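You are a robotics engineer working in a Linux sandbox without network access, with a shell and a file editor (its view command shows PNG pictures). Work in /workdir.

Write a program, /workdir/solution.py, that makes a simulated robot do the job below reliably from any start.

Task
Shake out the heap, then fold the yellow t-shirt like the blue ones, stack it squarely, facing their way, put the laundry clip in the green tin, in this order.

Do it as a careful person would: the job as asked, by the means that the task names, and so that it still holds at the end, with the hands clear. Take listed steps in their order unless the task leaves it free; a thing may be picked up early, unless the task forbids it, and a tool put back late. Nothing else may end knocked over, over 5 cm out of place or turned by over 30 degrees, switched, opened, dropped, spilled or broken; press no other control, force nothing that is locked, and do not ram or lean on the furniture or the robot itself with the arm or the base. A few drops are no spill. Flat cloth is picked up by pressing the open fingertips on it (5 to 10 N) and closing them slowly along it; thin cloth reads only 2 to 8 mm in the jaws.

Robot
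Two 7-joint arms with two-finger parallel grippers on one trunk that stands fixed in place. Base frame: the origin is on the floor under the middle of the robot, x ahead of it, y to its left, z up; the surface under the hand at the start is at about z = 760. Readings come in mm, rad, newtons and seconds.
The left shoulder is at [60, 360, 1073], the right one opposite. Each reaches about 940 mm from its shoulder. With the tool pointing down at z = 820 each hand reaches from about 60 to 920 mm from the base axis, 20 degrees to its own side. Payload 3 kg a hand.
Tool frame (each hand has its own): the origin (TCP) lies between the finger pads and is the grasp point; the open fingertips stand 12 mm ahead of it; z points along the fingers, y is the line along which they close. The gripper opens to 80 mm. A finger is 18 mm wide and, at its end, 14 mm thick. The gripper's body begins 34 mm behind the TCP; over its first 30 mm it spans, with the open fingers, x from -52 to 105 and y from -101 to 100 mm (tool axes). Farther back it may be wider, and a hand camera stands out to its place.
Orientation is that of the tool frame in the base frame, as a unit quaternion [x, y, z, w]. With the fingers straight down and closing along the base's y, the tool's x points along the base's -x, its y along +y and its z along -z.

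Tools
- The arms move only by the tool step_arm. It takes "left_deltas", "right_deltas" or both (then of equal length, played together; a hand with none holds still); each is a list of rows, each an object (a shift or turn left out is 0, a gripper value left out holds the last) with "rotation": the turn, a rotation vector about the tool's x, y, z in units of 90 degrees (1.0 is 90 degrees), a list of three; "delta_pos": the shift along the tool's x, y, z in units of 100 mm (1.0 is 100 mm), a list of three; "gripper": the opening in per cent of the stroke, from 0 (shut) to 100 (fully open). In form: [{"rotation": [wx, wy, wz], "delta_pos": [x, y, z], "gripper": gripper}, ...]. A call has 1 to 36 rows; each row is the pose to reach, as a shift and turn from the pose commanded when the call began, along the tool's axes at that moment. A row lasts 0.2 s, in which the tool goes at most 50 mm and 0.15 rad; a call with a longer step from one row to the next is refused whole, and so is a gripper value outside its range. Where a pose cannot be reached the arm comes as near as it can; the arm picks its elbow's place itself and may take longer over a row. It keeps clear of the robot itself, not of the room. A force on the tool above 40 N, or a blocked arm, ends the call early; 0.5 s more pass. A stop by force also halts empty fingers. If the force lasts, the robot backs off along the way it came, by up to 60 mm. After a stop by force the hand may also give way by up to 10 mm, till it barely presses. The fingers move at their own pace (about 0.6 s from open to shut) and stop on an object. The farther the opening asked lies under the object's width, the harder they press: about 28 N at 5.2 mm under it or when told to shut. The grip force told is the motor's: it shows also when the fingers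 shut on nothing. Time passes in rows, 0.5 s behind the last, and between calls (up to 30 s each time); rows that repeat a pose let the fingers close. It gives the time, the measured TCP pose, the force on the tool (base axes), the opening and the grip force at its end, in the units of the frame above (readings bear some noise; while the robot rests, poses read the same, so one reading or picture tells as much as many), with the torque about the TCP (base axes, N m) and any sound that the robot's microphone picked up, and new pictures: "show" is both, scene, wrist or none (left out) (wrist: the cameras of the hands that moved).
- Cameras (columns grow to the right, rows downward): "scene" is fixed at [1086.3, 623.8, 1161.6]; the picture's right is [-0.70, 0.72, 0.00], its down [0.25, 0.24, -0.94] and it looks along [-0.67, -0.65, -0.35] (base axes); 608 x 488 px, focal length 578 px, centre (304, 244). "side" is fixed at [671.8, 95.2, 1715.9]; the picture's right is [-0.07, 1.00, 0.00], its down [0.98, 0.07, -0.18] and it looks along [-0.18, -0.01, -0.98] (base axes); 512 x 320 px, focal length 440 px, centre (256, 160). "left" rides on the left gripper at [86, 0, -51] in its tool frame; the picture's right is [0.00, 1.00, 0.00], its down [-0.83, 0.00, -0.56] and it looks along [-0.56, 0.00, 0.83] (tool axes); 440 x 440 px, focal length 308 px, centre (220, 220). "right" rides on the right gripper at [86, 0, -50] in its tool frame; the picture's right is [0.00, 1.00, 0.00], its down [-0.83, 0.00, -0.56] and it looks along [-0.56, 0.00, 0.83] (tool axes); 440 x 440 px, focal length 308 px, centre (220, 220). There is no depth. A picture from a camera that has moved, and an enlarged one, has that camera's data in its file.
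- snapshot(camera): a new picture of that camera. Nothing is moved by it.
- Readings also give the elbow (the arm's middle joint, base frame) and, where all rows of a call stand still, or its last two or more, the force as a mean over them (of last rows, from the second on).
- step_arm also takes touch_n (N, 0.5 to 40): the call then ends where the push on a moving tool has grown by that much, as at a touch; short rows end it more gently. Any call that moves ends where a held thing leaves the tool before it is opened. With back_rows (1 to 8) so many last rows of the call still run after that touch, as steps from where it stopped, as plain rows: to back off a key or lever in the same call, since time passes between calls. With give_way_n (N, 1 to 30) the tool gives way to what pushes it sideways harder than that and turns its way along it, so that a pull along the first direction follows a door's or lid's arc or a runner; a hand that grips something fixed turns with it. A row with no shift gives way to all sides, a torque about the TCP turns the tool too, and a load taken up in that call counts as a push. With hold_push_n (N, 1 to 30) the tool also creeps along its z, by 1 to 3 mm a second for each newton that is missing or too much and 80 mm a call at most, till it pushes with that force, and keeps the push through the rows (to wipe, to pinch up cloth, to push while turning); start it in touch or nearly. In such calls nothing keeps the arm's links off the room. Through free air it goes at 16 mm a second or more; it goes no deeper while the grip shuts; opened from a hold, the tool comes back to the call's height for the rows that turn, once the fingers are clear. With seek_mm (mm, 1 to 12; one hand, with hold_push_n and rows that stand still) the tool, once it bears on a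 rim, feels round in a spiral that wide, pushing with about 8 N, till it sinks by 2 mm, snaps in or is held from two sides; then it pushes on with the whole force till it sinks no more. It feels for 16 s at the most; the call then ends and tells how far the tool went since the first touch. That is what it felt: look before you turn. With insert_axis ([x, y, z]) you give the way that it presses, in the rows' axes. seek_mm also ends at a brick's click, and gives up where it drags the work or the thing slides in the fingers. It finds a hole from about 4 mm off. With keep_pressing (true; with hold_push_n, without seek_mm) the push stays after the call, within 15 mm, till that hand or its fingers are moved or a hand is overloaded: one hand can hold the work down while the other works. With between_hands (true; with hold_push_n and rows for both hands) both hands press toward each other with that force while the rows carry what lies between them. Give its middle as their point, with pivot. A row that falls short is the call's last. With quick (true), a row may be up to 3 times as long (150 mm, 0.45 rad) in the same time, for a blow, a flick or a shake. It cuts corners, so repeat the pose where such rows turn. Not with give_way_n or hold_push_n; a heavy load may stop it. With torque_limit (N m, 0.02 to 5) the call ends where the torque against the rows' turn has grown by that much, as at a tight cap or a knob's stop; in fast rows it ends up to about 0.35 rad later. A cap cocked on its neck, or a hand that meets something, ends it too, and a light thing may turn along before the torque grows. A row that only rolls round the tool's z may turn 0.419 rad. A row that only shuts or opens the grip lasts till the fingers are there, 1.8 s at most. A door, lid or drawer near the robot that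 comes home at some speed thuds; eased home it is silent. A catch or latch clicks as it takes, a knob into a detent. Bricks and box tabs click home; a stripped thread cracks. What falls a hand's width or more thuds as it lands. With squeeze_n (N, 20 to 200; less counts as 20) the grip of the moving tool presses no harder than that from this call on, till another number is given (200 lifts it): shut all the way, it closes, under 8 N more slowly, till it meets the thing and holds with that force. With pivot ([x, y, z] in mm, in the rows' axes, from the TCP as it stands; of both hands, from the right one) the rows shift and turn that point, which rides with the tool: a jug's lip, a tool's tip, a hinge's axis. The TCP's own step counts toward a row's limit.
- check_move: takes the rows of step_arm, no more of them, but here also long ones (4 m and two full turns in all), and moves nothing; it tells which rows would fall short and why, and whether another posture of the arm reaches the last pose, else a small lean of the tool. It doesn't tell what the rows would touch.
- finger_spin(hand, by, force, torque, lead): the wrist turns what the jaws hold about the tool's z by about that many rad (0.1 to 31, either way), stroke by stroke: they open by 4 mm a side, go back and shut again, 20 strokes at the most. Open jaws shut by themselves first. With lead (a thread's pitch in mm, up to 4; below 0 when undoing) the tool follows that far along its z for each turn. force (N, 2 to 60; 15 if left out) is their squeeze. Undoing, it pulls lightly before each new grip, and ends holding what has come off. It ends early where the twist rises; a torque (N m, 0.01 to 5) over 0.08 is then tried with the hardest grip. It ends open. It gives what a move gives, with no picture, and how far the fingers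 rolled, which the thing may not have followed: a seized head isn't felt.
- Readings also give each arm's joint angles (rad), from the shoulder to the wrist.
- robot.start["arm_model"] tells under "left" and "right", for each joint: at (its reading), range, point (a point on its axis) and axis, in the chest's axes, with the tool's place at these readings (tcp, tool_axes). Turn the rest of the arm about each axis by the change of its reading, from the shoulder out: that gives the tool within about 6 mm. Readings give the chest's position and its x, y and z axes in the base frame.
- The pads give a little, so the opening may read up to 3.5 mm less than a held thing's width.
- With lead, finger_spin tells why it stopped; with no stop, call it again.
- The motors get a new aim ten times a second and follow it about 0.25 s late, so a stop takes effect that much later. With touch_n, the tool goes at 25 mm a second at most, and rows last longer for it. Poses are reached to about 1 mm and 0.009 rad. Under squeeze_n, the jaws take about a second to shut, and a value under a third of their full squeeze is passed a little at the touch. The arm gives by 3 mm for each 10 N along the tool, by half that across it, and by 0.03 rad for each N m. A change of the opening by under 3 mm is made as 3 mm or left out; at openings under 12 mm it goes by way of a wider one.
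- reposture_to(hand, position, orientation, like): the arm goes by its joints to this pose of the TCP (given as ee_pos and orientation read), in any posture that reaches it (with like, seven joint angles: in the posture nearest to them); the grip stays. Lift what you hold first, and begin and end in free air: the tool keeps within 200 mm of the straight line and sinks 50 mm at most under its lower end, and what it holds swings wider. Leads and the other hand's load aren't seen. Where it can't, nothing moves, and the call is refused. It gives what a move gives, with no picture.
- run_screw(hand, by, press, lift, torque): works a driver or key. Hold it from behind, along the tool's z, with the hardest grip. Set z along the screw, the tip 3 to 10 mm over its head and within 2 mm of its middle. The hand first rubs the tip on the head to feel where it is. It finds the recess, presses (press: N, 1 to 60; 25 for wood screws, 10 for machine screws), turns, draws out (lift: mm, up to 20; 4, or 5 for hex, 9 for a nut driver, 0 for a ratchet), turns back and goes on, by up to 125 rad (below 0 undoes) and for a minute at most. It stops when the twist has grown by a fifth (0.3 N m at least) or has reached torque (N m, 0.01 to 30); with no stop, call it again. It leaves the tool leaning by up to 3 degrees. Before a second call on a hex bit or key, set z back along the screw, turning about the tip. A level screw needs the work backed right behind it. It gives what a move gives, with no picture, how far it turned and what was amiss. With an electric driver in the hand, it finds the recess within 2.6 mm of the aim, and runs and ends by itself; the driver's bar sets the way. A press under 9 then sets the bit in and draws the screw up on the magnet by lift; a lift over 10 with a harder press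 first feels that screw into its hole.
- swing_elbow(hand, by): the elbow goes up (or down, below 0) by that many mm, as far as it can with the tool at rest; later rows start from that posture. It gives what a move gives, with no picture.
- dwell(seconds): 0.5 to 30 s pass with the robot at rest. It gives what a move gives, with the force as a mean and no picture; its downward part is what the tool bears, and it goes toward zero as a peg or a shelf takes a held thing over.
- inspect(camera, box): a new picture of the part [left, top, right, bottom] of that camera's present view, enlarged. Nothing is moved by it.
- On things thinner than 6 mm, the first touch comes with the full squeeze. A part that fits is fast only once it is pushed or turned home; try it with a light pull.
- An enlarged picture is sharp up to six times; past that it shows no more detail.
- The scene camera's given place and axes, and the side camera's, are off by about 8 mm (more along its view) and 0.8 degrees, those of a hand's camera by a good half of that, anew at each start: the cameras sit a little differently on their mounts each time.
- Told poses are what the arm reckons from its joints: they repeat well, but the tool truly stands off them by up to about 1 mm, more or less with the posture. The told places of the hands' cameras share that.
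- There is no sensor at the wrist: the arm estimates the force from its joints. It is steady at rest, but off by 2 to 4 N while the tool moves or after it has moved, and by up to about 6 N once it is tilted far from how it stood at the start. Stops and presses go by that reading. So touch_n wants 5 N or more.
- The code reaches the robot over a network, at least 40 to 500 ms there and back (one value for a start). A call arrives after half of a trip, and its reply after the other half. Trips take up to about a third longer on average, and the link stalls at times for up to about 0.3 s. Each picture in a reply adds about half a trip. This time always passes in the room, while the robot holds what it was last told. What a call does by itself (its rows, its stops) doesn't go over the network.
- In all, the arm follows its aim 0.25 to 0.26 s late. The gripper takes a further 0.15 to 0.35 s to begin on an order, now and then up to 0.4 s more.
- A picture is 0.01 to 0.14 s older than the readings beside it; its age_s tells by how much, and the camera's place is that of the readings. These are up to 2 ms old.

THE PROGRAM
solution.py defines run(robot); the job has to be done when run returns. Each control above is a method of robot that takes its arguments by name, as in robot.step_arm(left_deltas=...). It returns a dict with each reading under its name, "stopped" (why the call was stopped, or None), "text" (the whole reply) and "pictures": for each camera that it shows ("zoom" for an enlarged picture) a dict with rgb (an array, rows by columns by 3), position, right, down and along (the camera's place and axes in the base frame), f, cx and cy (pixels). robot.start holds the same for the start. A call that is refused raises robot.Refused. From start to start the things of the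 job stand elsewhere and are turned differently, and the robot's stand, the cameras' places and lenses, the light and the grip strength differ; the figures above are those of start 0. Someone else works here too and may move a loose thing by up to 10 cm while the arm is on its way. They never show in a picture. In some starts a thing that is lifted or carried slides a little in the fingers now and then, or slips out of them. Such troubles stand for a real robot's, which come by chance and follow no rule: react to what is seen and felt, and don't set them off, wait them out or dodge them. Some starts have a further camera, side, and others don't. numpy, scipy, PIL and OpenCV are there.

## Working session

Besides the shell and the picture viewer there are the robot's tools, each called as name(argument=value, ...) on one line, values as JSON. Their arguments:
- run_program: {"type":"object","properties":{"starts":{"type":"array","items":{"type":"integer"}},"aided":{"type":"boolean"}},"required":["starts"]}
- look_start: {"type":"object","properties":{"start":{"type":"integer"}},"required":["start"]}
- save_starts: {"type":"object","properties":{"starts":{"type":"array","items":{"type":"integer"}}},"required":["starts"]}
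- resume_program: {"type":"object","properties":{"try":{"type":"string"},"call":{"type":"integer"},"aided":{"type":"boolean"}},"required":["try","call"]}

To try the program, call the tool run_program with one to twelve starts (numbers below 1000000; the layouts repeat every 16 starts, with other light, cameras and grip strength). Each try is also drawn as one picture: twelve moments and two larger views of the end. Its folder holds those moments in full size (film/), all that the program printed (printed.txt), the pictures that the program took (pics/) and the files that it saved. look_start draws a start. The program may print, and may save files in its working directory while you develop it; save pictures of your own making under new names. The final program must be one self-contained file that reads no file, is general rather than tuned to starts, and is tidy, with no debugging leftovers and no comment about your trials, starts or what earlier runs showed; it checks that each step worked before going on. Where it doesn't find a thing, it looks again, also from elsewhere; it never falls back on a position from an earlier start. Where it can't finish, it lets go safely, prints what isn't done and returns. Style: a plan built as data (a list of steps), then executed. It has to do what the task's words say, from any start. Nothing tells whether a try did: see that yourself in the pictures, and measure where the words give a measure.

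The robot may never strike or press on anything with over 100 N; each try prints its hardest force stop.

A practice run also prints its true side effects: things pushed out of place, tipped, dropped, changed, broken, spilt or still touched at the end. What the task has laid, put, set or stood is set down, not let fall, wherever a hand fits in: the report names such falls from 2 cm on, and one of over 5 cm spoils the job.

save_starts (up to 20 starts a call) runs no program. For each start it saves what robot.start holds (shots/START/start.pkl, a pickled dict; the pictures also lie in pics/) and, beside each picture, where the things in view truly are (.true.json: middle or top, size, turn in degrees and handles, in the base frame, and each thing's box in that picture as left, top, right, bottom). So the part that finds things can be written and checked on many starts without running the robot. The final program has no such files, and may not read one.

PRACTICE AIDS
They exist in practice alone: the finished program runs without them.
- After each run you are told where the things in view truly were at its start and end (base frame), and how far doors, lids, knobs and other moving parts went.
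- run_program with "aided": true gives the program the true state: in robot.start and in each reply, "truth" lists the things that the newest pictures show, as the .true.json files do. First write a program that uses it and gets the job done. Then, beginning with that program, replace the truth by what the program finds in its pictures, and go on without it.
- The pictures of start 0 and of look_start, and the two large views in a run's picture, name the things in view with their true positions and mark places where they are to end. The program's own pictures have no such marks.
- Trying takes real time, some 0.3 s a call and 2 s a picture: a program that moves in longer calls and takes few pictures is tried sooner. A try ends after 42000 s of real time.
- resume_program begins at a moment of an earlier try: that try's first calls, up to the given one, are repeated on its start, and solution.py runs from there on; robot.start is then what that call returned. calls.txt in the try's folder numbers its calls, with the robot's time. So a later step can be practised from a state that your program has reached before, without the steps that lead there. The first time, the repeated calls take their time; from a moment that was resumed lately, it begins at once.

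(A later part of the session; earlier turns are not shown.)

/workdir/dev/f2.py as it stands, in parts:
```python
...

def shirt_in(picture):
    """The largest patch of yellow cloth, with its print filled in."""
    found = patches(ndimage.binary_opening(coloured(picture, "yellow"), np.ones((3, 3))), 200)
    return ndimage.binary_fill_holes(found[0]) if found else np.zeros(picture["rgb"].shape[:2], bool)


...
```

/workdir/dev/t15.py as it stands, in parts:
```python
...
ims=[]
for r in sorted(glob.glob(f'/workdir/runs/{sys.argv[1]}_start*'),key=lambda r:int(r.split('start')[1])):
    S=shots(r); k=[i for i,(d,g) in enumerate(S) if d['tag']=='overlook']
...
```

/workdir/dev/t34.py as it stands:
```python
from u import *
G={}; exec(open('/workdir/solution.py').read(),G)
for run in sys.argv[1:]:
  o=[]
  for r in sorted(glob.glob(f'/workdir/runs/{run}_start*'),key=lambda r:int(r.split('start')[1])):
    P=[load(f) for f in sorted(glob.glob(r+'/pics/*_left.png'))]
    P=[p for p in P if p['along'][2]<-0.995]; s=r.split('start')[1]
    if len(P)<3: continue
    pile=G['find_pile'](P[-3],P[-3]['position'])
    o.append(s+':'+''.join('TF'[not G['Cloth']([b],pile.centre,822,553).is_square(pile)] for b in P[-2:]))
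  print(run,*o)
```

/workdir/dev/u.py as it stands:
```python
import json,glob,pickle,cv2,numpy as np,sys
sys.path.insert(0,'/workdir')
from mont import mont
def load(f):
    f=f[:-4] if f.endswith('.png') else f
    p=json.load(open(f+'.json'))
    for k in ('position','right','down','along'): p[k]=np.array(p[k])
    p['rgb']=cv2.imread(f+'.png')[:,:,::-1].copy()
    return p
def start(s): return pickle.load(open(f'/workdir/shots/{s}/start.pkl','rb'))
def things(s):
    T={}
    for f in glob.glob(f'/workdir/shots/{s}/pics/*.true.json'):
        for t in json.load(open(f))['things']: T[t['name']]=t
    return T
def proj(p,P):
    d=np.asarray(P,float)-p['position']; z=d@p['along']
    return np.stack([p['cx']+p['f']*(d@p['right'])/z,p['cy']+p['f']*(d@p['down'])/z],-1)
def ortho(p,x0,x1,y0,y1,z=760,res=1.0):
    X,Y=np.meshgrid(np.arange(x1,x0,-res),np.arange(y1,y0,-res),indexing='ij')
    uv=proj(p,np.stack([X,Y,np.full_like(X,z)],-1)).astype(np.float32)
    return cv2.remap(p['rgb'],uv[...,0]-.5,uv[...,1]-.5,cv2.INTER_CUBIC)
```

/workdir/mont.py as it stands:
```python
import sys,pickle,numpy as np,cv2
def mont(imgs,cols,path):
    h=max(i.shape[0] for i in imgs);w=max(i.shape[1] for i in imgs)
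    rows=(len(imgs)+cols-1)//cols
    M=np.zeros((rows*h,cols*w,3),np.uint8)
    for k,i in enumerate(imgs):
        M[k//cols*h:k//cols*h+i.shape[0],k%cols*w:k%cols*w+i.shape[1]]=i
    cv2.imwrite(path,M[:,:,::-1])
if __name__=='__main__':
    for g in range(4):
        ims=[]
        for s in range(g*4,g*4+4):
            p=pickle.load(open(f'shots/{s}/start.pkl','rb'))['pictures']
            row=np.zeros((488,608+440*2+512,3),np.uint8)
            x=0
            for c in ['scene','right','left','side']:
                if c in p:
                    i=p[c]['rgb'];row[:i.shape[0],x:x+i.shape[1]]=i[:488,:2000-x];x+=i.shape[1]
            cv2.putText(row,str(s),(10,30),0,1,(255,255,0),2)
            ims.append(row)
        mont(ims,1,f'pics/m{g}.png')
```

run_program(starts=[65,66,67,68,69,70,71,72,74,75,78,79])

```text
start 65: the program ran to its end; ended at 558 s after 216 calls; force stops 0; side effects: none; picture: runs/029_start65/film.png
truly, at the start (base frame, mm): yellow t-shirt middle [707.0, 103.0, 793.0], its own corners (two of the hem, then the upper outer ends) [[645.0, 103.0, 762.0], [700.0, 110.0, 761.0], [739.0, 9.0, 761.0], [664.0, 175.0, 761.0]], the middle of its top edge [796.0, 83.0, 762.0], 19% lying open; laundry clip middle [634.0, 349.0, 768.0], turned 124.0 degrees; tee tin top [623.0, 522.0, 764.0], turned -101.0 degrees; green tin middle [623.0, 522.0, 775.0], turned -101.0 degrees
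truly, at the end (base frame, mm): yellow t-shirt middle [831.0, 370.0, 818.0], its own corners (two of the hem, then the upper outer ends) [[911.0, 376.0, 807.0], [918.0, 363.0, 807.0], [872.0, 389.0, 815.0], [841.0, 324.0, 807.0]], the middle of its top edge [947.0, 366.0, 806.0], 28% lying open; laundry clip middle [623.0, 533.0, 772.0], turned 80.0 degrees; tee tin top [621.0, 527.0, 764.0], turned -101.0 degrees; green tin middle [621.0, 527.0, 775.0], turned -101.0 degrees; shallow wicker basket middle [684.0, -263.0, 790.0], turned -92.0 degrees; folded blue t-shirt middle [834.0, 366.0, 795.0], turned -88.0 degrees; flat wooden tray middle [813.0, 365.0, 764.0], turned -90.0 degrees; folded blue t-shirt middle [834.0, 359.0, 774.0], turned -91.0 degrees

start 66: the program ran to its end; ended at 346 s after 119 calls; force stops 0; side effects: none; picture: runs/029_start66/film.png
truly, at the start (base frame, mm): yellow t-shirt middle [703.0, 97.0, 793.0], its own corners (two of the hem, then the upper outer ends) [[765.0, 97.0, 762.0], [710.0, 90.0, 761.0], [671.0, 191.0, 761.0], [746.0, 25.0, 761.0]], the middle of its top edge [614.0, 117.0, 762.0], 20% lying open; laundry clip middle [600.0, 375.0, 768.0], turned 159.0 degrees; tee tin top [632.0, 501.0, 764.0], turned -82.0 degrees; green tin middle [632.0, 501.0, 775.0], turned -82.0 degrees; cup of rice middle [940.0, -30.0, 786.0], turned 0.0 degrees; shallow wicker basket middle [689.0, -286.0, 790.0], turned -87.0 degrees; walnut middle [898.0, -159.0, 783.0], turned -150.0 degrees; walnut middle [898.0, -201.0, 783.0], turned -30.0 degrees; nut bowl middle [910.0, -180.0, 781.0], turned 0.0 degrees
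truly, at the end (base frame, mm): yellow t-shirt middle [880.0, 352.0, 819.0], its own corners (two of the hem, then the upper outer ends) [[956.0, 329.0, 807.0], [961.0, 323.0, 807.0], [920.0, 389.0, 818.0], [894.0, 334.0, 807.0]], the middle of its top edge [994.0, 339.0, 809.0], 27% lying open; laundry clip middle [635.0, 509.0, 772.0], turned 98.0 degrees; tee tin top [634.0, 505.0, 764.0], turned -82.0 degrees; green tin middle [634.0, 505.0, 775.0], turned -82.0 degrees; shallow wicker basket middle [689.0, -286.0, 790.0], turned -87.0 degrees; folded blue t-shirt middle [879.0, 354.0, 795.0], turned -96.0 degrees; flat wooden tray middle [862.0, 355.0, 764.0], turned -98.0 degrees; folded blue t-shirt middle [882.0, 341.0, 774.0], turned -98.0 degrees
truly, parts that move: nutcracker lever turns from -7 (shut) to 100 (open) degrees: 100 at the start, 100 to 100 on the way, 100 at the end

start 67: the program ran to its end; ended at 293 s after 130 calls; force stops 0; side effects: none; picture: runs/029_start67/film.png
truly, at the start (base frame, mm): yellow t-shirt middle [703.0, 97.0, 793.0], its own corners (two of the hem, then the upper outer ends) [[765.0, 97.0, 762.0], [710.0, 90.0, 761.0], [671.0, 191.0, 761.0], [746.0, 25.0, 761.0]], the middle of its top edge [614.0, 117.0, 762.0], 20% lying open; laundry clip middle [633.0, 417.0, 768.0], turned -175.0 degrees; tee tin top [644.0, 549.0, 764.0], turned -97.0 degrees; shallow wicker basket middle [684.0, -270.0, 790.0], turned -92.0 degrees; green tin middle [644.0, 549.0, 775.0], turned -97.0 degrees; cup of rice middle [940.0, -30.0, 786.0], turned 0.0 degrees
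truly, at the end (base frame, mm): yellow t-shirt middle [889.0, 365.0, 817.0], its own corners (two of the hem, then the upper outer ends) [[977.0, 374.0, 807.0], [955.0, 333.0, 810.0], [928.0, 397.0, 814.0], [893.0, 329.0, 806.0]], the middle of its top edge [1000.0, 357.0, 809.0], 28% lying open; laundry clip middle [642.0, 558.0, 772.0], turned 87.0 degrees; tee tin top [642.0, 553.0, 764.0], turned -97.0 degrees; green tin middle [642.0, 553.0, 775.0], turned -97.0 degrees; shallow wicker basket middle [684.0, -270.0, 790.0], turned -92.0 degrees; wire bail middle [985.0, 915.0, 1059.0], turned to 0.0 degrees (shut 0.0, open 115.0); bottle stopper middle [985.0, 915.0, 1065.0], turned 20.0 degrees; folded blue t-shirt middle [901.0, 366.0, 795.0], turned -95.0 degrees; flat wooden tray middle [880.0, 367.0, 764.0], turned -97.0 degrees; glass water bottle middle [985.0, 915.0, 912.0], turned 20.0 degrees; folded blue t-shirt middle [900.0, 354.0, 774.0], turned -98.0 degrees
truly, parts that move: wire bail turns from 0 (shut) to 115 (open) degrees: 0 at the start, 0 to 0 on the way, 0 at the end

start 68: the program ran to its end; ended at 289 s after 119 calls; force stops 0; side effects: none; picture: runs/029_start68/film.png
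truly, at the start (base frame, mm): yellow t-shirt middle [703.0, 147.0, 793.0], its own corners (two of the hem, then the upper outer ends) [[765.0, 147.0, 762.0], [710.0, 140.0, 761.0], [671.0, 241.0, 761.0], [746.0, 75.0, 761.0]], the middle of its top edge [614.0, 167.0, 762.0], 20% lying open; laundry clip middle [599.0, 377.0, 768.0], turned 18.0 degrees; tee tin top [625.0, 527.0, 764.0], turned -99.0 degrees; shallow wicker basket middle [681.0, -227.0, 790.0], turned -90.0 degrees; cup of rice middle [940.0, 20.0, 786.0], turned 0.0 degrees; walnut middle [898.0, -109.0, 783.0], turned -150.0 degrees; walnut middle [898.0, -151.0, 783.0], turned -30.0 degrees; nut bowl middle [910.0, -130.0, 781.0], turned 0.0 degrees; green tin middle [625.0, 527.0, 775.0], turned -99.0 degrees; walnut middle [934.0, -130.0, 783.0], turned 90.0 degrees
truly, at the end (base frame, mm): yellow t-shirt middle [826.0, 418.0, 819.0], its own corners (two of the hem, then the upper outer ends) [[910.0, 402.0, 807.0], [900.0, 400.0, 815.0], [866.0, 455.0, 815.0], [837.0, 402.0, 806.0]], the middle of its top edge [944.0, 420.0, 815.0], 27% lying open; laundry clip middle [621.0, 534.0, 772.0], turned -100.0 degrees; tee tin top [620.0, 531.0, 764.0], turned -98.0 degrees; green tin middle [620.0, 531.0, 775.0], turned -98.0 degrees; folded blue t-shirt middle [827.0, 419.0, 795.0], turned -90.0 degrees; shallow wicker basket middle [680.0, -231.0, 790.0], turned -91.0 degrees; flat wooden tray middle [807.0, 416.0, 764.0], turned -92.0 degrees; folded blue t-shirt middle [829.0, 411.0, 774.0], turned -92.0 degrees
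truly, parts that move: nutcracker lever turns from -7 (shut) to 100 (open) degrees: 100 at the start, 100 to 100 on the way, 100 at the end

start 69: the program ran to its end; ended at 323 s after 133 calls; force stops 0; side effects: none; picture: runs/029_start69/film.png
truly, at the start (base frame, mm): yellow t-shirt middle [707.0, 103.0, 793.0], its own corners (two of the hem, then the upper outer ends) [[645.0, 103.0, 762.0], [700.0, 110.0, 761.0], [739.0, 9.0, 761.0], [664.0, 175.0, 761.0]], the middle of its top edge [796.0, 83.0, 762.0], 19% lying open; laundry clip middle [636.0, 346.0, 768.0], turned 55.0 degrees; tee tin top [630.0, 549.0, 764.0], turned -109.0 degrees; shallow wicker basket middle [684.0, -293.0, 790.0], turned -91.0 degrees; cup of rice middle [940.0, -30.0, 786.0], turned 0.0 degrees; walnut middle [898.0, -159.0, 783.0], turned -150.0 degrees
truly, at the end (base frame, mm): yellow t-shirt middle [849.0, 359.0, 817.0], its own corners (two of the hem, then the upper outer ends) [[939.0, 375.0, 807.0], [932.0, 358.0, 810.0], [895.0, 391.0, 815.0], [842.0, 325.0, 806.0]], the middle of its top edge [964.0, 354.0, 807.0], 28% lying open; laundry clip middle [630.0, 556.0, 772.0], turned 74.0 degrees; tee tin top [629.0, 553.0, 764.0], turned -109.0 degrees; green tin middle [629.0, 553.0, 775.0], turned -109.0 degrees; shallow wicker basket middle [684.0, -293.0, 790.0], turned -91.0 degrees; folded blue t-shirt middle [861.0, 356.0, 795.0], turned -93.0 degrees; flat wooden tray middle [841.0, 356.0, 764.0], turned -95.0 degrees; folded blue t-shirt middle [862.0, 346.0, 774.0], turned -95.0 degrees; wire bail middle [985.0, 915.0, 1059.0], turned to 0.0 degrees (shut 0.0, open 115.0); bottle stopper middle [985.0, 915.0, 1065.0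], turned 20.0 degrees
truly, parts that move: wire bail turns from 0 (shut) to 115 (open) degrees: 0 at the start, 0 to 0 on the way, 0 at the end; nutcracker lever turns from -7 (shut) to 100 (open) degrees: 100 at the start, 100 to 100 on the way, 100 at the end

start 70: the program ran to its end; ended at 275 s after 120 calls; force stops 0; side effects: none; picture: runs/029_start70/film.png
truly, at the start (base frame, mm): yellow t-shirt middle [707.0, -97.0, 793.0], its own corners (two of the hem, then the upper outer ends) [[645.0, -97.0, 762.0], [700.0, -90.0, 761.0], [739.0, -191.0, 761.0], [664.0, -25.0, 761.0]], the middle of its top edge [796.0, -117.0, 762.0], 19% lying open; laundry clip middle [628.0, 133.0, 768.0], turned 81.0 degrees; tee tin top [626.0, 349.0, 764.0], turned -83.0 degrees; green tin middle [626.0, 349.0, 775.0], turned -83.0 degrees; folded blue t-shirt middle [840.0, 168.0, 795.0], turned -98.0 degrees; folded blue t-shirt middle [849.0, 153.0, 774.0], turned -101.0 degrees; flat wooden tray middle [846.0, 164.0, 764.0], turned -99.0 degrees
truly, at the end (base frame, mm): yellow t-shirt middle [852.0, 188.0, 818.0], its own corners (two of the hem, then the upper outer ends) [[950.0, 212.0, 807.0], [952.0, 169.0, 807.0], [910.0, 202.0, 818.0], [834.0, 169.0, 809.0]], the middle of its top edge [962.0, 178.0, 814.0], 28% lying open; laundry clip middle [634.0, 355.0, 772.0], turned 96.0 degrees; tee tin top [634.0, 353.0, 764.0], turned -83.0 degrees; green tin middle [634.0, 353.0, 775.0], turned -83.0 degrees; folded blue t-shirt middle [858.0, 186.0, 795.0], turned -97.0 degrees; flat wooden tray middle [840.0, 189.0, 764.0], turned -98.0 degrees; folded blue t-shirt middle [859.0, 173.0, 774.0], turned -99.0 degrees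; shallow wicker basket middle [691.0, -488.0, 790.0], turned -90.0 degrees

start 71: the program ran to its end; ended at 303 s after 118 calls; force stops 0; side effects: none; picture: runs/029_start71/film.png
truly, at the start (base frame, mm): yellow t-shirt middle [703.0, 97.0, 793.0], its own corners (two of the hem, then the upper outer ends) [[765.0, 97.0, 762.0], [710.0, 90.0, 761.0], [671.0, 191.0, 761.0], [746.0, 25.0, 761.0]], the middle of its top edge [614.0, 117.0, 762.0], 20% lying open; laundry clip middle [608.0, 394.0, 768.0], turned -72.0 degrees; tee tin top [640.0, 515.0, 764.0], turned -86.0 degrees; green tin middle [640.0, 515.0, 775.0], turned -86.0 degrees; shallow wicker basket middle [688.0, -285.0, 790.0], turned -86.0 degrees
truly, at the end (base frame, mm): yellow t-shirt middle [847.0, 368.0, 818.0], its own corners (two of the hem, then the upper outer ends) [[917.0, 351.0, 807.0], [934.0, 329.0, 807.0], [892.0, 378.0, 815.0], [855.0, 324.0, 807.0]], the middle of its top edge [955.0, 345.0, 807.0], 28% lying open; laundry clip middle [639.0, 527.0, 772.0], turned -83.0 degrees; tee tin top [642.0, 521.0, 764.0], turned -86.0 degrees; green tin middle [642.0, 521.0, 775.0], turned -86.0 degrees; shallow wicker basket middle [687.0, -291.0, 790.0], turned -87.0 degrees; folded blue t-shirt middle [856.0, 361.0, 795.0], turned -100.0 degrees; flat wooden tray middle [836.0, 363.0, 764.0], turned -102.0 degrees; folded blue t-shirt middle [856.0, 350.0, 774.0], turned -103.0 degrees

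start 72: the program ran to its end; ended at 1013 s after 375 calls; force stops 0; side effects: none; picture: runs/029_start72/film.png
truly, at the start (base frame, mm): yellow t-shirt middle [703.0, -3.0, 793.0], its own corners (two of the hem, then the upper outer ends) [[765.0, -3.0, 762.0], [710.0, -10.0, 761.0], [671.0, 91.0, 761.0], [746.0, -75.0, 761.0]], the middle of its top edge [614.0, 17.0, 762.0], 20% lying open; laundry clip middle [635.0, 252.0, 768.0], turned -72.0 degrees; tee tin top [620.0, 398.0, 764.0], turned -93.0 degrees; green tin middle [620.0, 398.0, 775.0], turned -93.0 degrees; shallow wicker basket middle [686.0, -345.0, 790.0], turned -91.0 degrees; folded blue t-shirt middle [836.0, 279.0, 795.0], turned -92.0 degrees
truly, at the end (base frame, mm): yellow t-shirt middle [845.0, 258.0, 818.0], its own corners (two of the hem, then the upper outer ends) [[926.0, 259.0, 807.0], [914.0, 240.0, 810.0], [893.0, 288.0, 815.0], [863.0, 230.0, 807.0]], the middle of its top edge [963.0, 250.0, 807.0], 28% lying open; laundry clip middle [618.0, 407.0, 772.0], turned -95.0 degrees; tee tin top [619.0, 400.0, 764.0], turned -93.0 degrees; green tin middle [619.0, 400.0, 775.0], turned -93.0 degrees; shallow wicker basket middle [686.0, -345.0, 790.0], turned -91.0 degrees; folded blue t-shirt middle [857.0, 255.0, 795.0], turned -92.0 degrees; flat wooden tray middle [835.0, 254.0, 764.0], turned -93.0 degrees; folded blue t-shirt middle [857.0, 247.0, 774.0], turned -94.0 degrees
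truly, parts that move: nutcracker lever turns from -7 (shut) to 100 (open) degrees: 100 at the start, 100 to 100 on the way, 100 at the end

start 74: the program ran to its end; ended at 277 s after 113 calls; force stops 0; side effects: none; picture: runs/029_start74/film.png
truly, at the start (base frame, mm): yellow t-shirt middle [707.0, 103.0, 793.0], its own corners (two of the hem, then the upper outer ends) [[645.0, 103.0, 762.0], [700.0, 110.0, 761.0], [739.0, 9.0, 761.0], [664.0, 175.0, 761.0]], the middle of its top edge [796.0, 83.0, 762.0], 19% lying open; laundry clip middle [642.0, 338.0, 768.0], turned -153.0 degrees; tee tin top [630.0, 487.0, 764.0], turned -84.0 degrees; green tin middle [630.0, 487.0, 775.0], turned -84.0 degrees; shallow wicker basket middle [691.0, -242.0, 790.0], turned -85.0 degrees
truly, at the end (base frame, mm): yellow t-shirt middle [894.0, 352.0, 816.0], its own corners (two of the hem, then the upper outer ends) [[978.0, 363.0, 807.0], [983.0, 338.0, 807.0], [938.0, 388.0, 814.0], [897.0, 312.0, 807.0]], the middle of its top edge [1006.0, 342.0, 807.0], 29% lying open; laundry clip middle [631.0, 495.0, 772.0], turned 100.0 degrees; tee tin top [632.0, 491.0, 764.0], turned -84.0 degrees; green tin middle [632.0, 491.0, 775.0], turned -84.0 degrees; shallow wicker basket middle [688.0, -254.0, 790.0], turned -87.0 degrees; folded blue t-shirt middle [900.0, 355.0, 795.0], turned -91.0 degrees; flat wooden tray middle [880.0, 353.0, 764.0], turned -93.0 degrees; folded blue t-shirt middle [901.0, 346.0, 774.0], turned -93.0 degrees

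start 75: the program ran to its end; ended at 577 s after 236 calls; force stops 0; side effects: none; picture: runs/029_start75/film.png
truly, at the start (base frame, mm): yellow t-shirt middle [703.0, -3.0, 793.0], its own corners (two of the hem, then the upper outer ends) [[765.0, -3.0, 762.0], [710.0, -10.0, 761.0], [671.0, 91.0, 761.0], [746.0, -75.0, 761.0]], the middle of its top edge [614.0, 17.0, 762.0], 20% lying open; laundry clip middle [649.0, 250.0, 768.0], turned -60.0 degrees; tee tin top [636.0, 411.0, 764.0], turned -86.0 degrees; green tin middle [636.0, 411.0, 775.0], turned -86.0 degrees; cup of rice middle [940.0, -130.0, 786.0], turned 0.0 degrees; walnut middle [898.0, -259.0, 783.0], turned -150.0 degrees; shallow wicker basket middle [700.0, -382.0, 790.0], turned -90.0 degrees; walnut middle [898.0, -301.0, 783.0], turned -30.0 degrees; nut bowl middle [910.0, -280.0, 781.0], turned 0.0 degrees; walnut middle [934.0, -280.0, 783.0], turned 90.0 degrees; folded blue t-shirt middle [834.0, 318.0, 795.0], turned -84.0 degrees
truly, at the end (base frame, mm): yellow t-shirt middle [846.0, 299.0, 818.0], its own corners (two of the hem, then the upper outer ends) [[922.0, 308.0, 807.0], [904.0, 250.0, 820.0], [893.0, 338.0, 814.0], [857.0, 265.0, 806.0]], the middle of its top edge [961.0, 304.0, 807.0], 29% lying open; laundry clip middle [638.0, 424.0, 772.0], turned -87.0 degrees; tee tin top [638.0, 416.0, 764.0], turned -86.0 degrees; green tin middle [638.0, 416.0, 775.0], turned -86.0 degrees; folded blue t-shirt middle [859.0, 298.0, 795.0], turned -88.0 degrees; flat wooden tray middle [838.0, 294.0, 764.0], turned -90.0 degrees; folded blue t-shirt middle [860.0, 291.0, 774.0], turned -91.0 degrees; shallow wicker basket middle [700.0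, -382.0, 790.0], turned -90.0 degrees
truly, parts that move: nutcracker lever turns from -7 (shut) to 100 (open) degrees: 100 at the start, 100 to 100 on the way, 100 at the end

start 78: the program ran to its end; ended at 270 s after 112 calls; force stops 0; side effects: none; picture: runs/029_start78/film.png
truly, at the start (base frame, mm): yellow t-shirt middle [703.0, -3.0, 793.0], its own corners (two of the hem, then the upper outer ends) [[765.0, -3.0, 762.0], [710.0, -10.0, 761.0], [671.0, 91.0, 761.0], [746.0, -75.0, 761.0]], the middle of its top edge [614.0, 17.0, 762.0], 20% lying open; laundry clip middle [624.0, 270.0, 768.0], turned 92.0 degrees; tee tin top [619.0, 437.0, 764.0], turned -88.0 degrees; green tin middle [619.0, 437.0, 775.0], turned -88.0 degrees; shallow wicker basket middle [694.0, -363.0, 790.0], turned -86.0 degrees; cup of rice middle [940.0, -130.0, 786.0], turned 0.0 degrees; walnut middle [898.0, -259.0, 783.0], turned -150.0 degrees; walnut middle [898.0, -301.0, 783.0], turned -30.0 degrees; nut bowl middle [910.0, -280.0, 781.0], turned 0.0 degrees; folded blue t-shirt middle [835.0, 322.0, 795.0], turned -84.0 degrees; walnut middle [934.0, -280.0, 783.0], turned 90.0 degrees
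truly, at the end (base frame, mm): yellow t-shirt middle [846.0, 296.0, 817.0], its own corners (two of the hem, then the upper outer ends) [[936.0, 317.0, 807.0], [910.0, 280.0, 814.0], [881.0, 328.0, 814.0], [865.0, 269.0, 807.0]], the middle of its top edge [957.0, 304.0, 809.0], 28% lying open; laundry clip middle [620.0, 443.0, 772.0], turned 96.0 degrees; tee tin top [621.0, 440.0, 764.0], turned -88.0 degrees; green tin middle [621.0, 440.0, 775.0], turned -88.0 degrees; shallow wicker basket middle [694.0, -361.0, 790.0], turned -86.0 degrees; folded blue t-shirt middle [853.0, 301.0, 795.0], turned -87.0 degrees; flat wooden tray middle [835.0, 298.0, 764.0], turned -89.0 degrees; folded blue t-shirt middle [859.0, 296.0, 774.0], turned -89.0 degrees

start 79: the program ran to its end; ended at 393 s after 155 calls; force stops 0; side effects: none; picture: runs/029_start79/film.png
truly, at the start (base frame, mm): yellow t-shirt middle [707.0, -97.0, 793.0], its own corners (two of the hem, then the upper outer ends) [[645.0, -97.0, 762.0], [700.0, -90.0, 761.0], [739.0, -191.0, 761.0], [664.0, -25.0, 761.0]], the middle of its top edge [796.0, -117.0, 762.0], 19% lying open; laundry clip middle [600.0, 171.0, 768.0], turned -88.0 degrees; tee tin top [671.0, 296.0, 764.0], turned -100.0 degrees; green tin middle [671.0, 296.0, 775.0], turned -100.0 degrees; shallow wicker basket middle [682.0, -474.0, 790.0], turned -92.0 degrees
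truly, at the end (base frame, mm): yellow t-shirt middle [890.0, 183.0, 818.0], its own corners (two of the hem, then the upper outer ends) [[967.0, 212.0, 807.0], [975.0, 184.0, 817.0], [918.0, 211.0, 815.0], [914.0, 157.0, 806.0]], the middle of its top edge [1010.0, 192.0, 806.0], 29% lying open; laundry clip middle [666.0, 304.0, 772.0], turned -98.0 degrees; tee tin top [663.0, 299.0, 764.0], turned -101.0 degrees; green tin middle [663.0, 299.0, 775.0], turned -101.0 degrees; folded blue t-shirt middle [891.0, 184.0, 795.0], turned -80.0 degrees; flat wooden tray middle [871.0, 182.0, 764.0], turned -82.0 degrees; folded blue t-shirt middle [895.0, 184.0, 774.0], turned -82.0 degrees; shallow wicker basket middle [682.0, -474.0, 790.0], turned -92.0 degrees; amber glass dish middle [1045.0, 475.0, 782.0], turned 0.0 degrees
```

```bash
cd /workdir/dev; cp ../solution.py final_029.py; for d in ../runs/029_start*; do echo "$d: $(cat $d/printed.txt | tr '\n' '|' | cut -c1-300)"; done; python3 t28.py 029 | sed 's/ blue .*beyond/ beyond/'; python3 t34.py 029
```

```text
../runs/029_start65: 
../runs/029_start66: 
../runs/029_start67: 
../runs/029_start68: 
../runs/029_start69: 
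../runs/029_start70: 
../runs/029_start71: 
../runs/029_start72: 
../runs/029_start74: 
../runs/029_start75: 
../runs/029_start78: 
../runs/029_start79: 
65 n 6 beyond (near far right left) [-1. 12. -2.  7.] size 226 x 185 vs 214 x 180 fill 0.87
66 n 3 beyond (near far right left) [ 1. 16. -1. -2.] size 231 x 178 vs 214 x 181 fill 0.90
67 n 3 beyond (near far right left) [12.  2.  7.  2.] size 221 x 185 vs 207 x 176 fill 0.91
68 n 3 beyond (near far right left) [ 6. 19.  2. -2.] size 238 x 181 vs 213 x 180 fill 0.88
69 n 3 beyond (near far right left) [10.  6.  1.  5.] size 227 x 183 vs 211 x 178 fill 0.91
70 n 3 beyond (near far right left) [9. 9. 2. 7.] size 235 x 191 vs 218 x 182 fill 0.89
71 n 3 beyond (near far right left) [ 8.  2. -3.  7.] size 223 x 185 vs 213 x 181 fill 0.91
72 n 3 beyond (near far right left) [8. 6. 2. 4.] size 222 x 182 vs 208 x 175 fill 0.90
74 n 3 beyond (near far right left) [ 1.  6. 10.  4.] size 219 x 195 vs 213 x 181 fill 0.91
75 n 3 beyond (near far right left) [10.  3.  5.  8.] size 215 x 183 vs 202 x 170 fill 0.96
78 n 3 beyond (near far right left) [ 3.  6. 10.  2.] size 220 x 190 vs 211 x 178 fill 0.92
79 n 3 beyond (near far right left) [ 4. 15.  6.  9.] size 230 x 191 vs 210 x 177 fill 0.89
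029 65:TT 66:TT 67:TT 68:TT 69:TT 70:TT 71:TT 72:TT 74:TT 75:TT 78:TT 79:TT
```

View /workdir/pics/a.png

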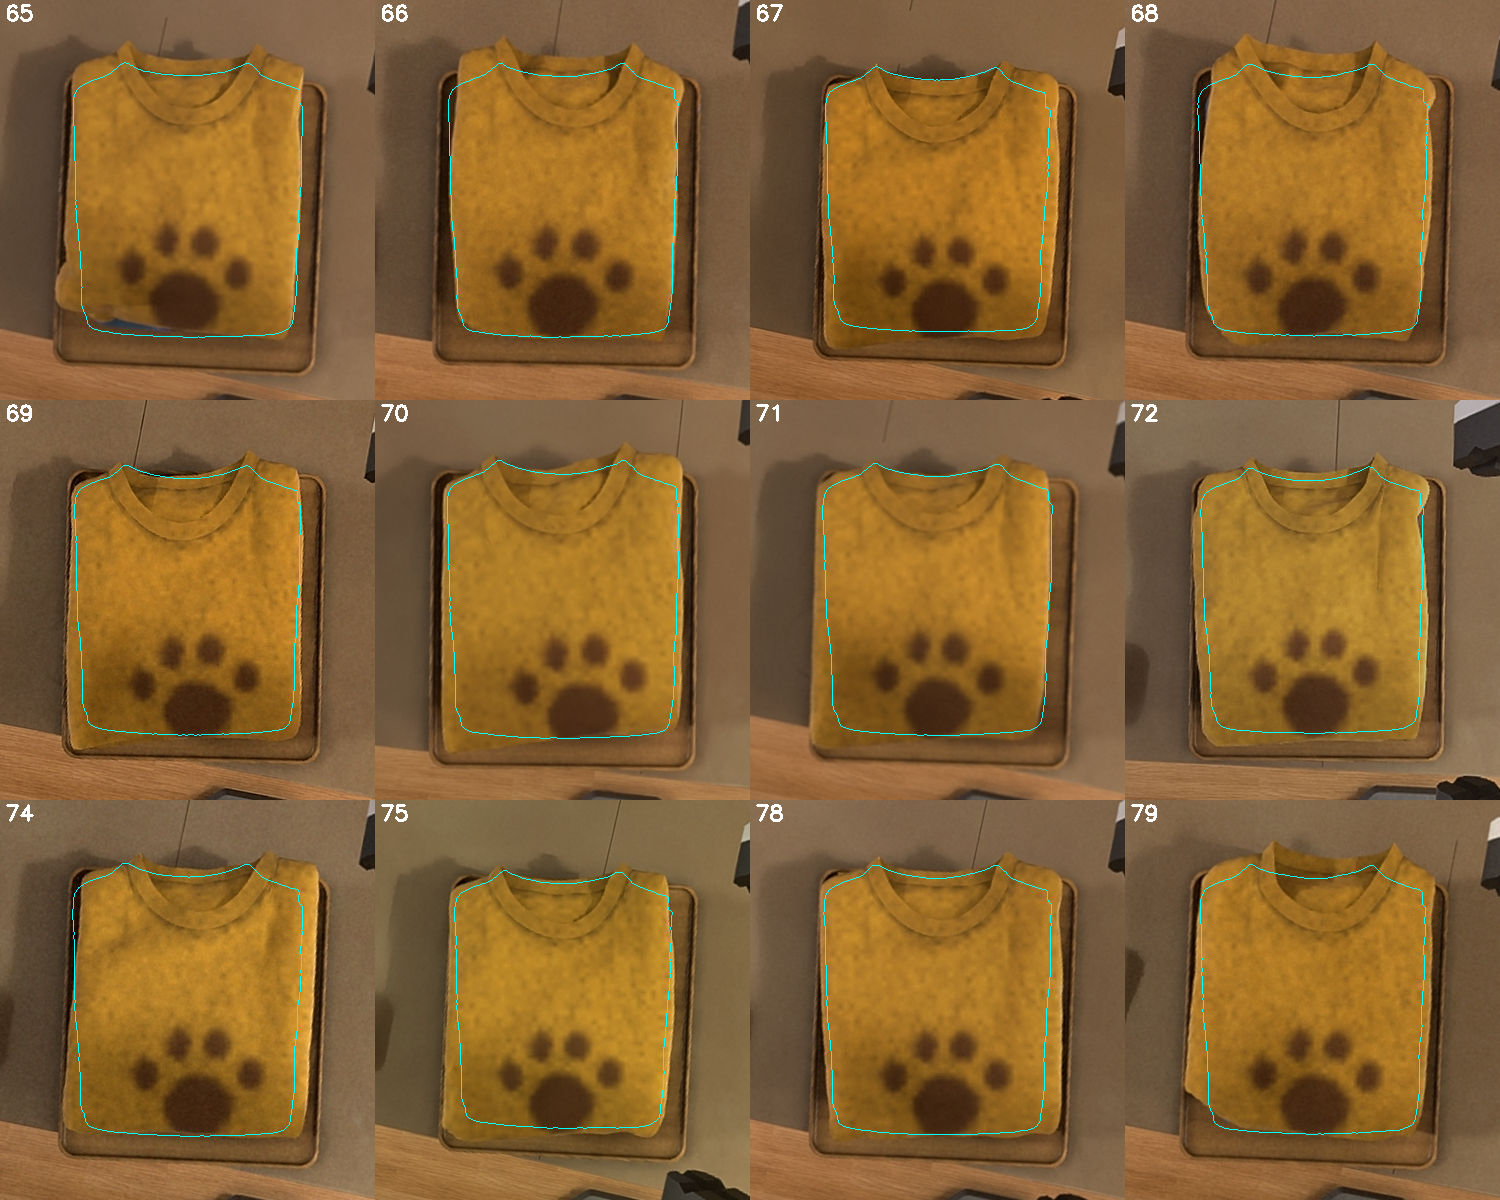

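```bash
cd /workdir/runs; ls 029_start72/film; head -5 029_start72/calls.txt | cut -c1-250; for s in 65 66 67 68 69 70 71 72 74 75 78 79; do echo "== $s $(grep -ciE 'left the tool' 029_start$s/calls.txt) $(grep -c hold_push 029_start$s/calls.txt)"; done
```

```text
00_0s.png
01_40s.png
02_87s.png
03_118s.png
04_165s.png
05_242s.png
06_338s.png
07_476s.png
08_653s.png
09_766s.png
10_899s.png
11_1013s.png
1 1.6 s step_arm
2 3.9 s step_arm
3 5.8 s step_arm
4 7.6 s step_arm
5 10.3 s step_arm
== 65 0 0
== 66 0 0
== 67 0 0
== 68 0 0
== 69 0 0
== 70 0 0
== 71 0 0
== 72 0 0
== 74 0 0
== 75 0 0
== 78 0 0
== 79 0 0
```

View /workdir/runs/029_start72/film.png

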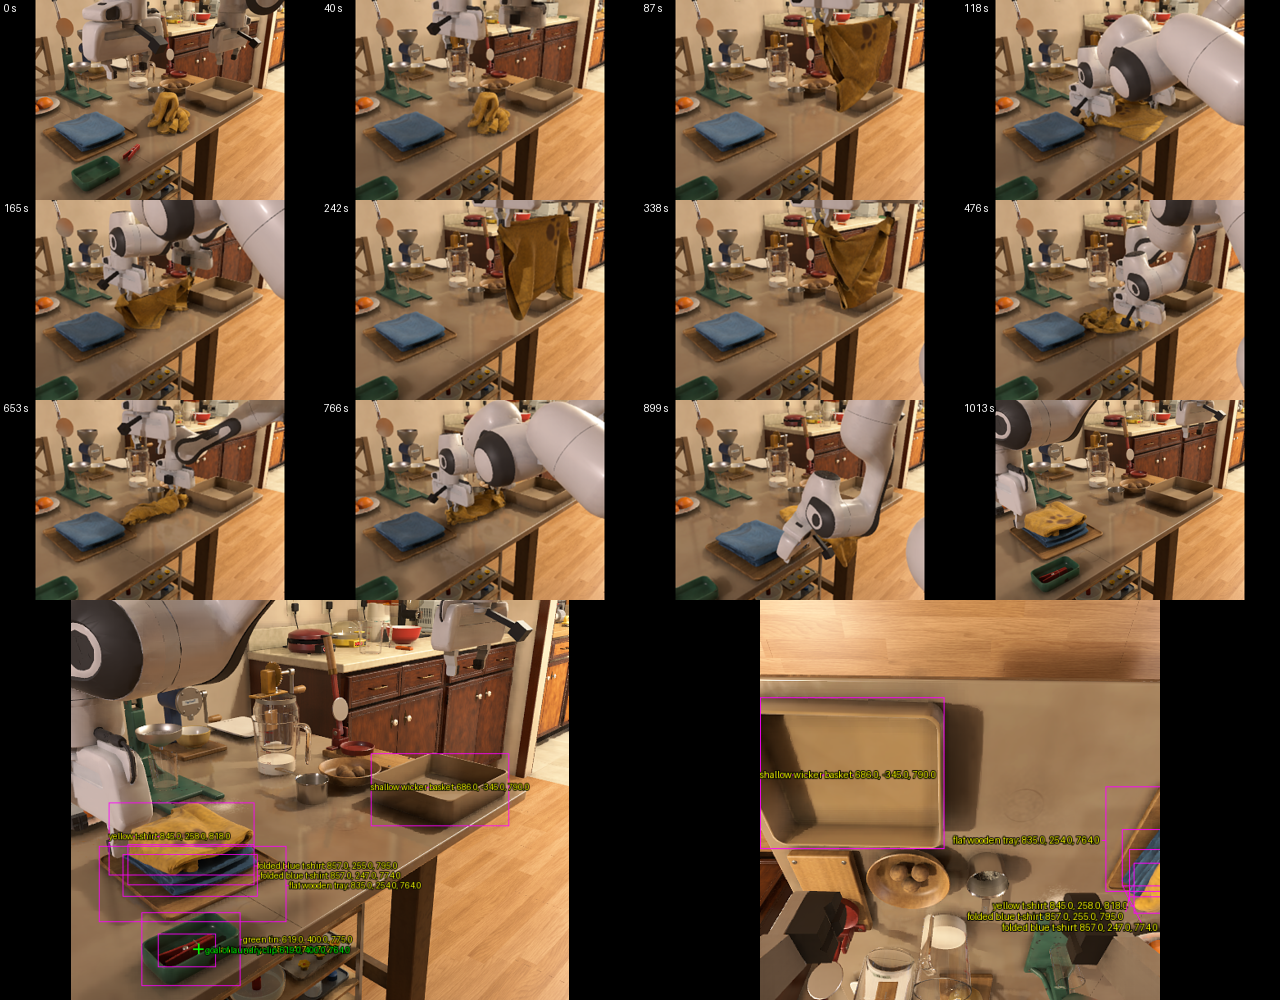

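```bash
cd /workdir/dev; cat > t35.py <<'E'
# end state: last picture that shows the stack after the tray went back, and the last tin picture
from u import *
G={}; exec(open('/workdir/dev/final_029.py').read(),G)
ims=[]
for r in sorted(glob.glob(f'/workdir/runs/{sys.argv[1]}_start*'),key=lambda r:int(r.split('start')[1])):
    F=sorted(glob.glob(r+'/pics/*_left.png')); s=r.split('start')[1]
    P=[load(f) for f in F[-16:]]
    k=max(i for i,p in enumerate(P) if abs(p['right'][1])>.9 and G['shirt_in'](p).sum()>6000 and p['position'][2]>1030)
    a=np.clip(P[k]['rgb'][20:290,85:355]*1.4,0,255).astype(np.uint8); b=np.clip(P[-1]['rgb'][85:355,140:300]*1.4,0,255).astype(np.uint8)
    im=np.hstack([a,b]).copy(); cv2.putText(im,s,(5,20),0,.7,(255,255,255),2); ims.append(im)
mont(ims,4,'/workdir/pics/a.png')
E
python3 t35.py 029
```

```text
Traceback (most recent call last):
  File "/workdir/dev/t35.py", line 8, in <module>
    k=max(i for i,p in enumerate(P) if abs(p['right'][1])>.9 and G['shirt_in'](p).sum()>6000 and p['position'][2]>1030)
ValueError: max() iterable argument is empty
```

```bash
cd /workdir/dev; sed -i "s/ and p\['position'\]\[2\]>1030//; s/>6000/>3000/" t35.py; python3 t35.py 029 && echo ok
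```

```text
ok
```

View /workdir/pics/a.png

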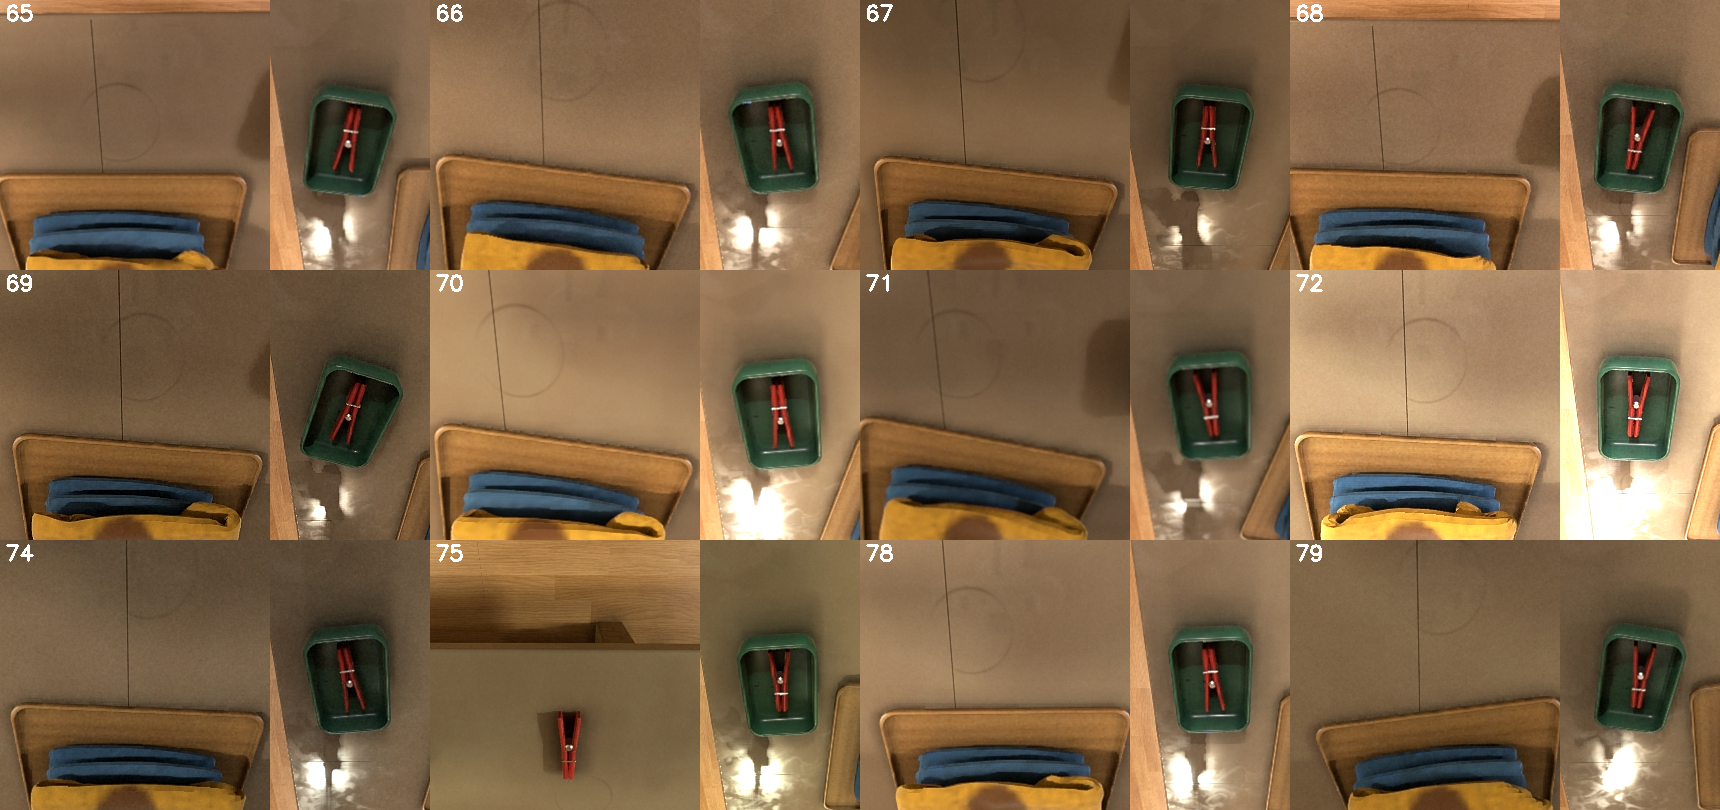

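```bash
cd /workdir/dev; cat > t36.py <<'E'
# t36.py RUN START a b : wrist pictures with the shirt mask's outline
from u import *
G={}; exec(open('/workdir/solution.py').read(),G)
r=f'/workdir/runs/{sys.argv[1]}_start{sys.argv[2]}'
F=sorted(glob.glob(r+'/pics/*_left.png')+glob.glob(r+'/pics/*_right.png')); F=[f for f in F if sys.argv[5] in f.split('/')[-1]] if len(sys.argv)>5 else F
print(len(F)); ims=[]
for f in F[int(sys.argv[3]):int(sys.argv[4])]:
    p=load(f); m=G['shirt_in'](p); im=np.clip(p['rgb']*1.3,0,255).astype(np.uint8)
    c,_=cv2.findContours(m.astype(np.uint8),cv2.RETR_EXTERNAL,cv2.CHAIN_APPROX_NONE); cv2.drawContours(im,c,-1,(0,255,255),2)
    im=cv2.resize(im,(220,220),interpolation=cv2.INTER_AREA); cv2.putText(im,f.split('/')[-1][:5],(5,15),0,.5,(255,255,255),1); ims.append(im)
mont(ims,8,'/workdir/pics/a.png')
E
python3 t36.py 029 75 10 66 left
```

```text
65
```

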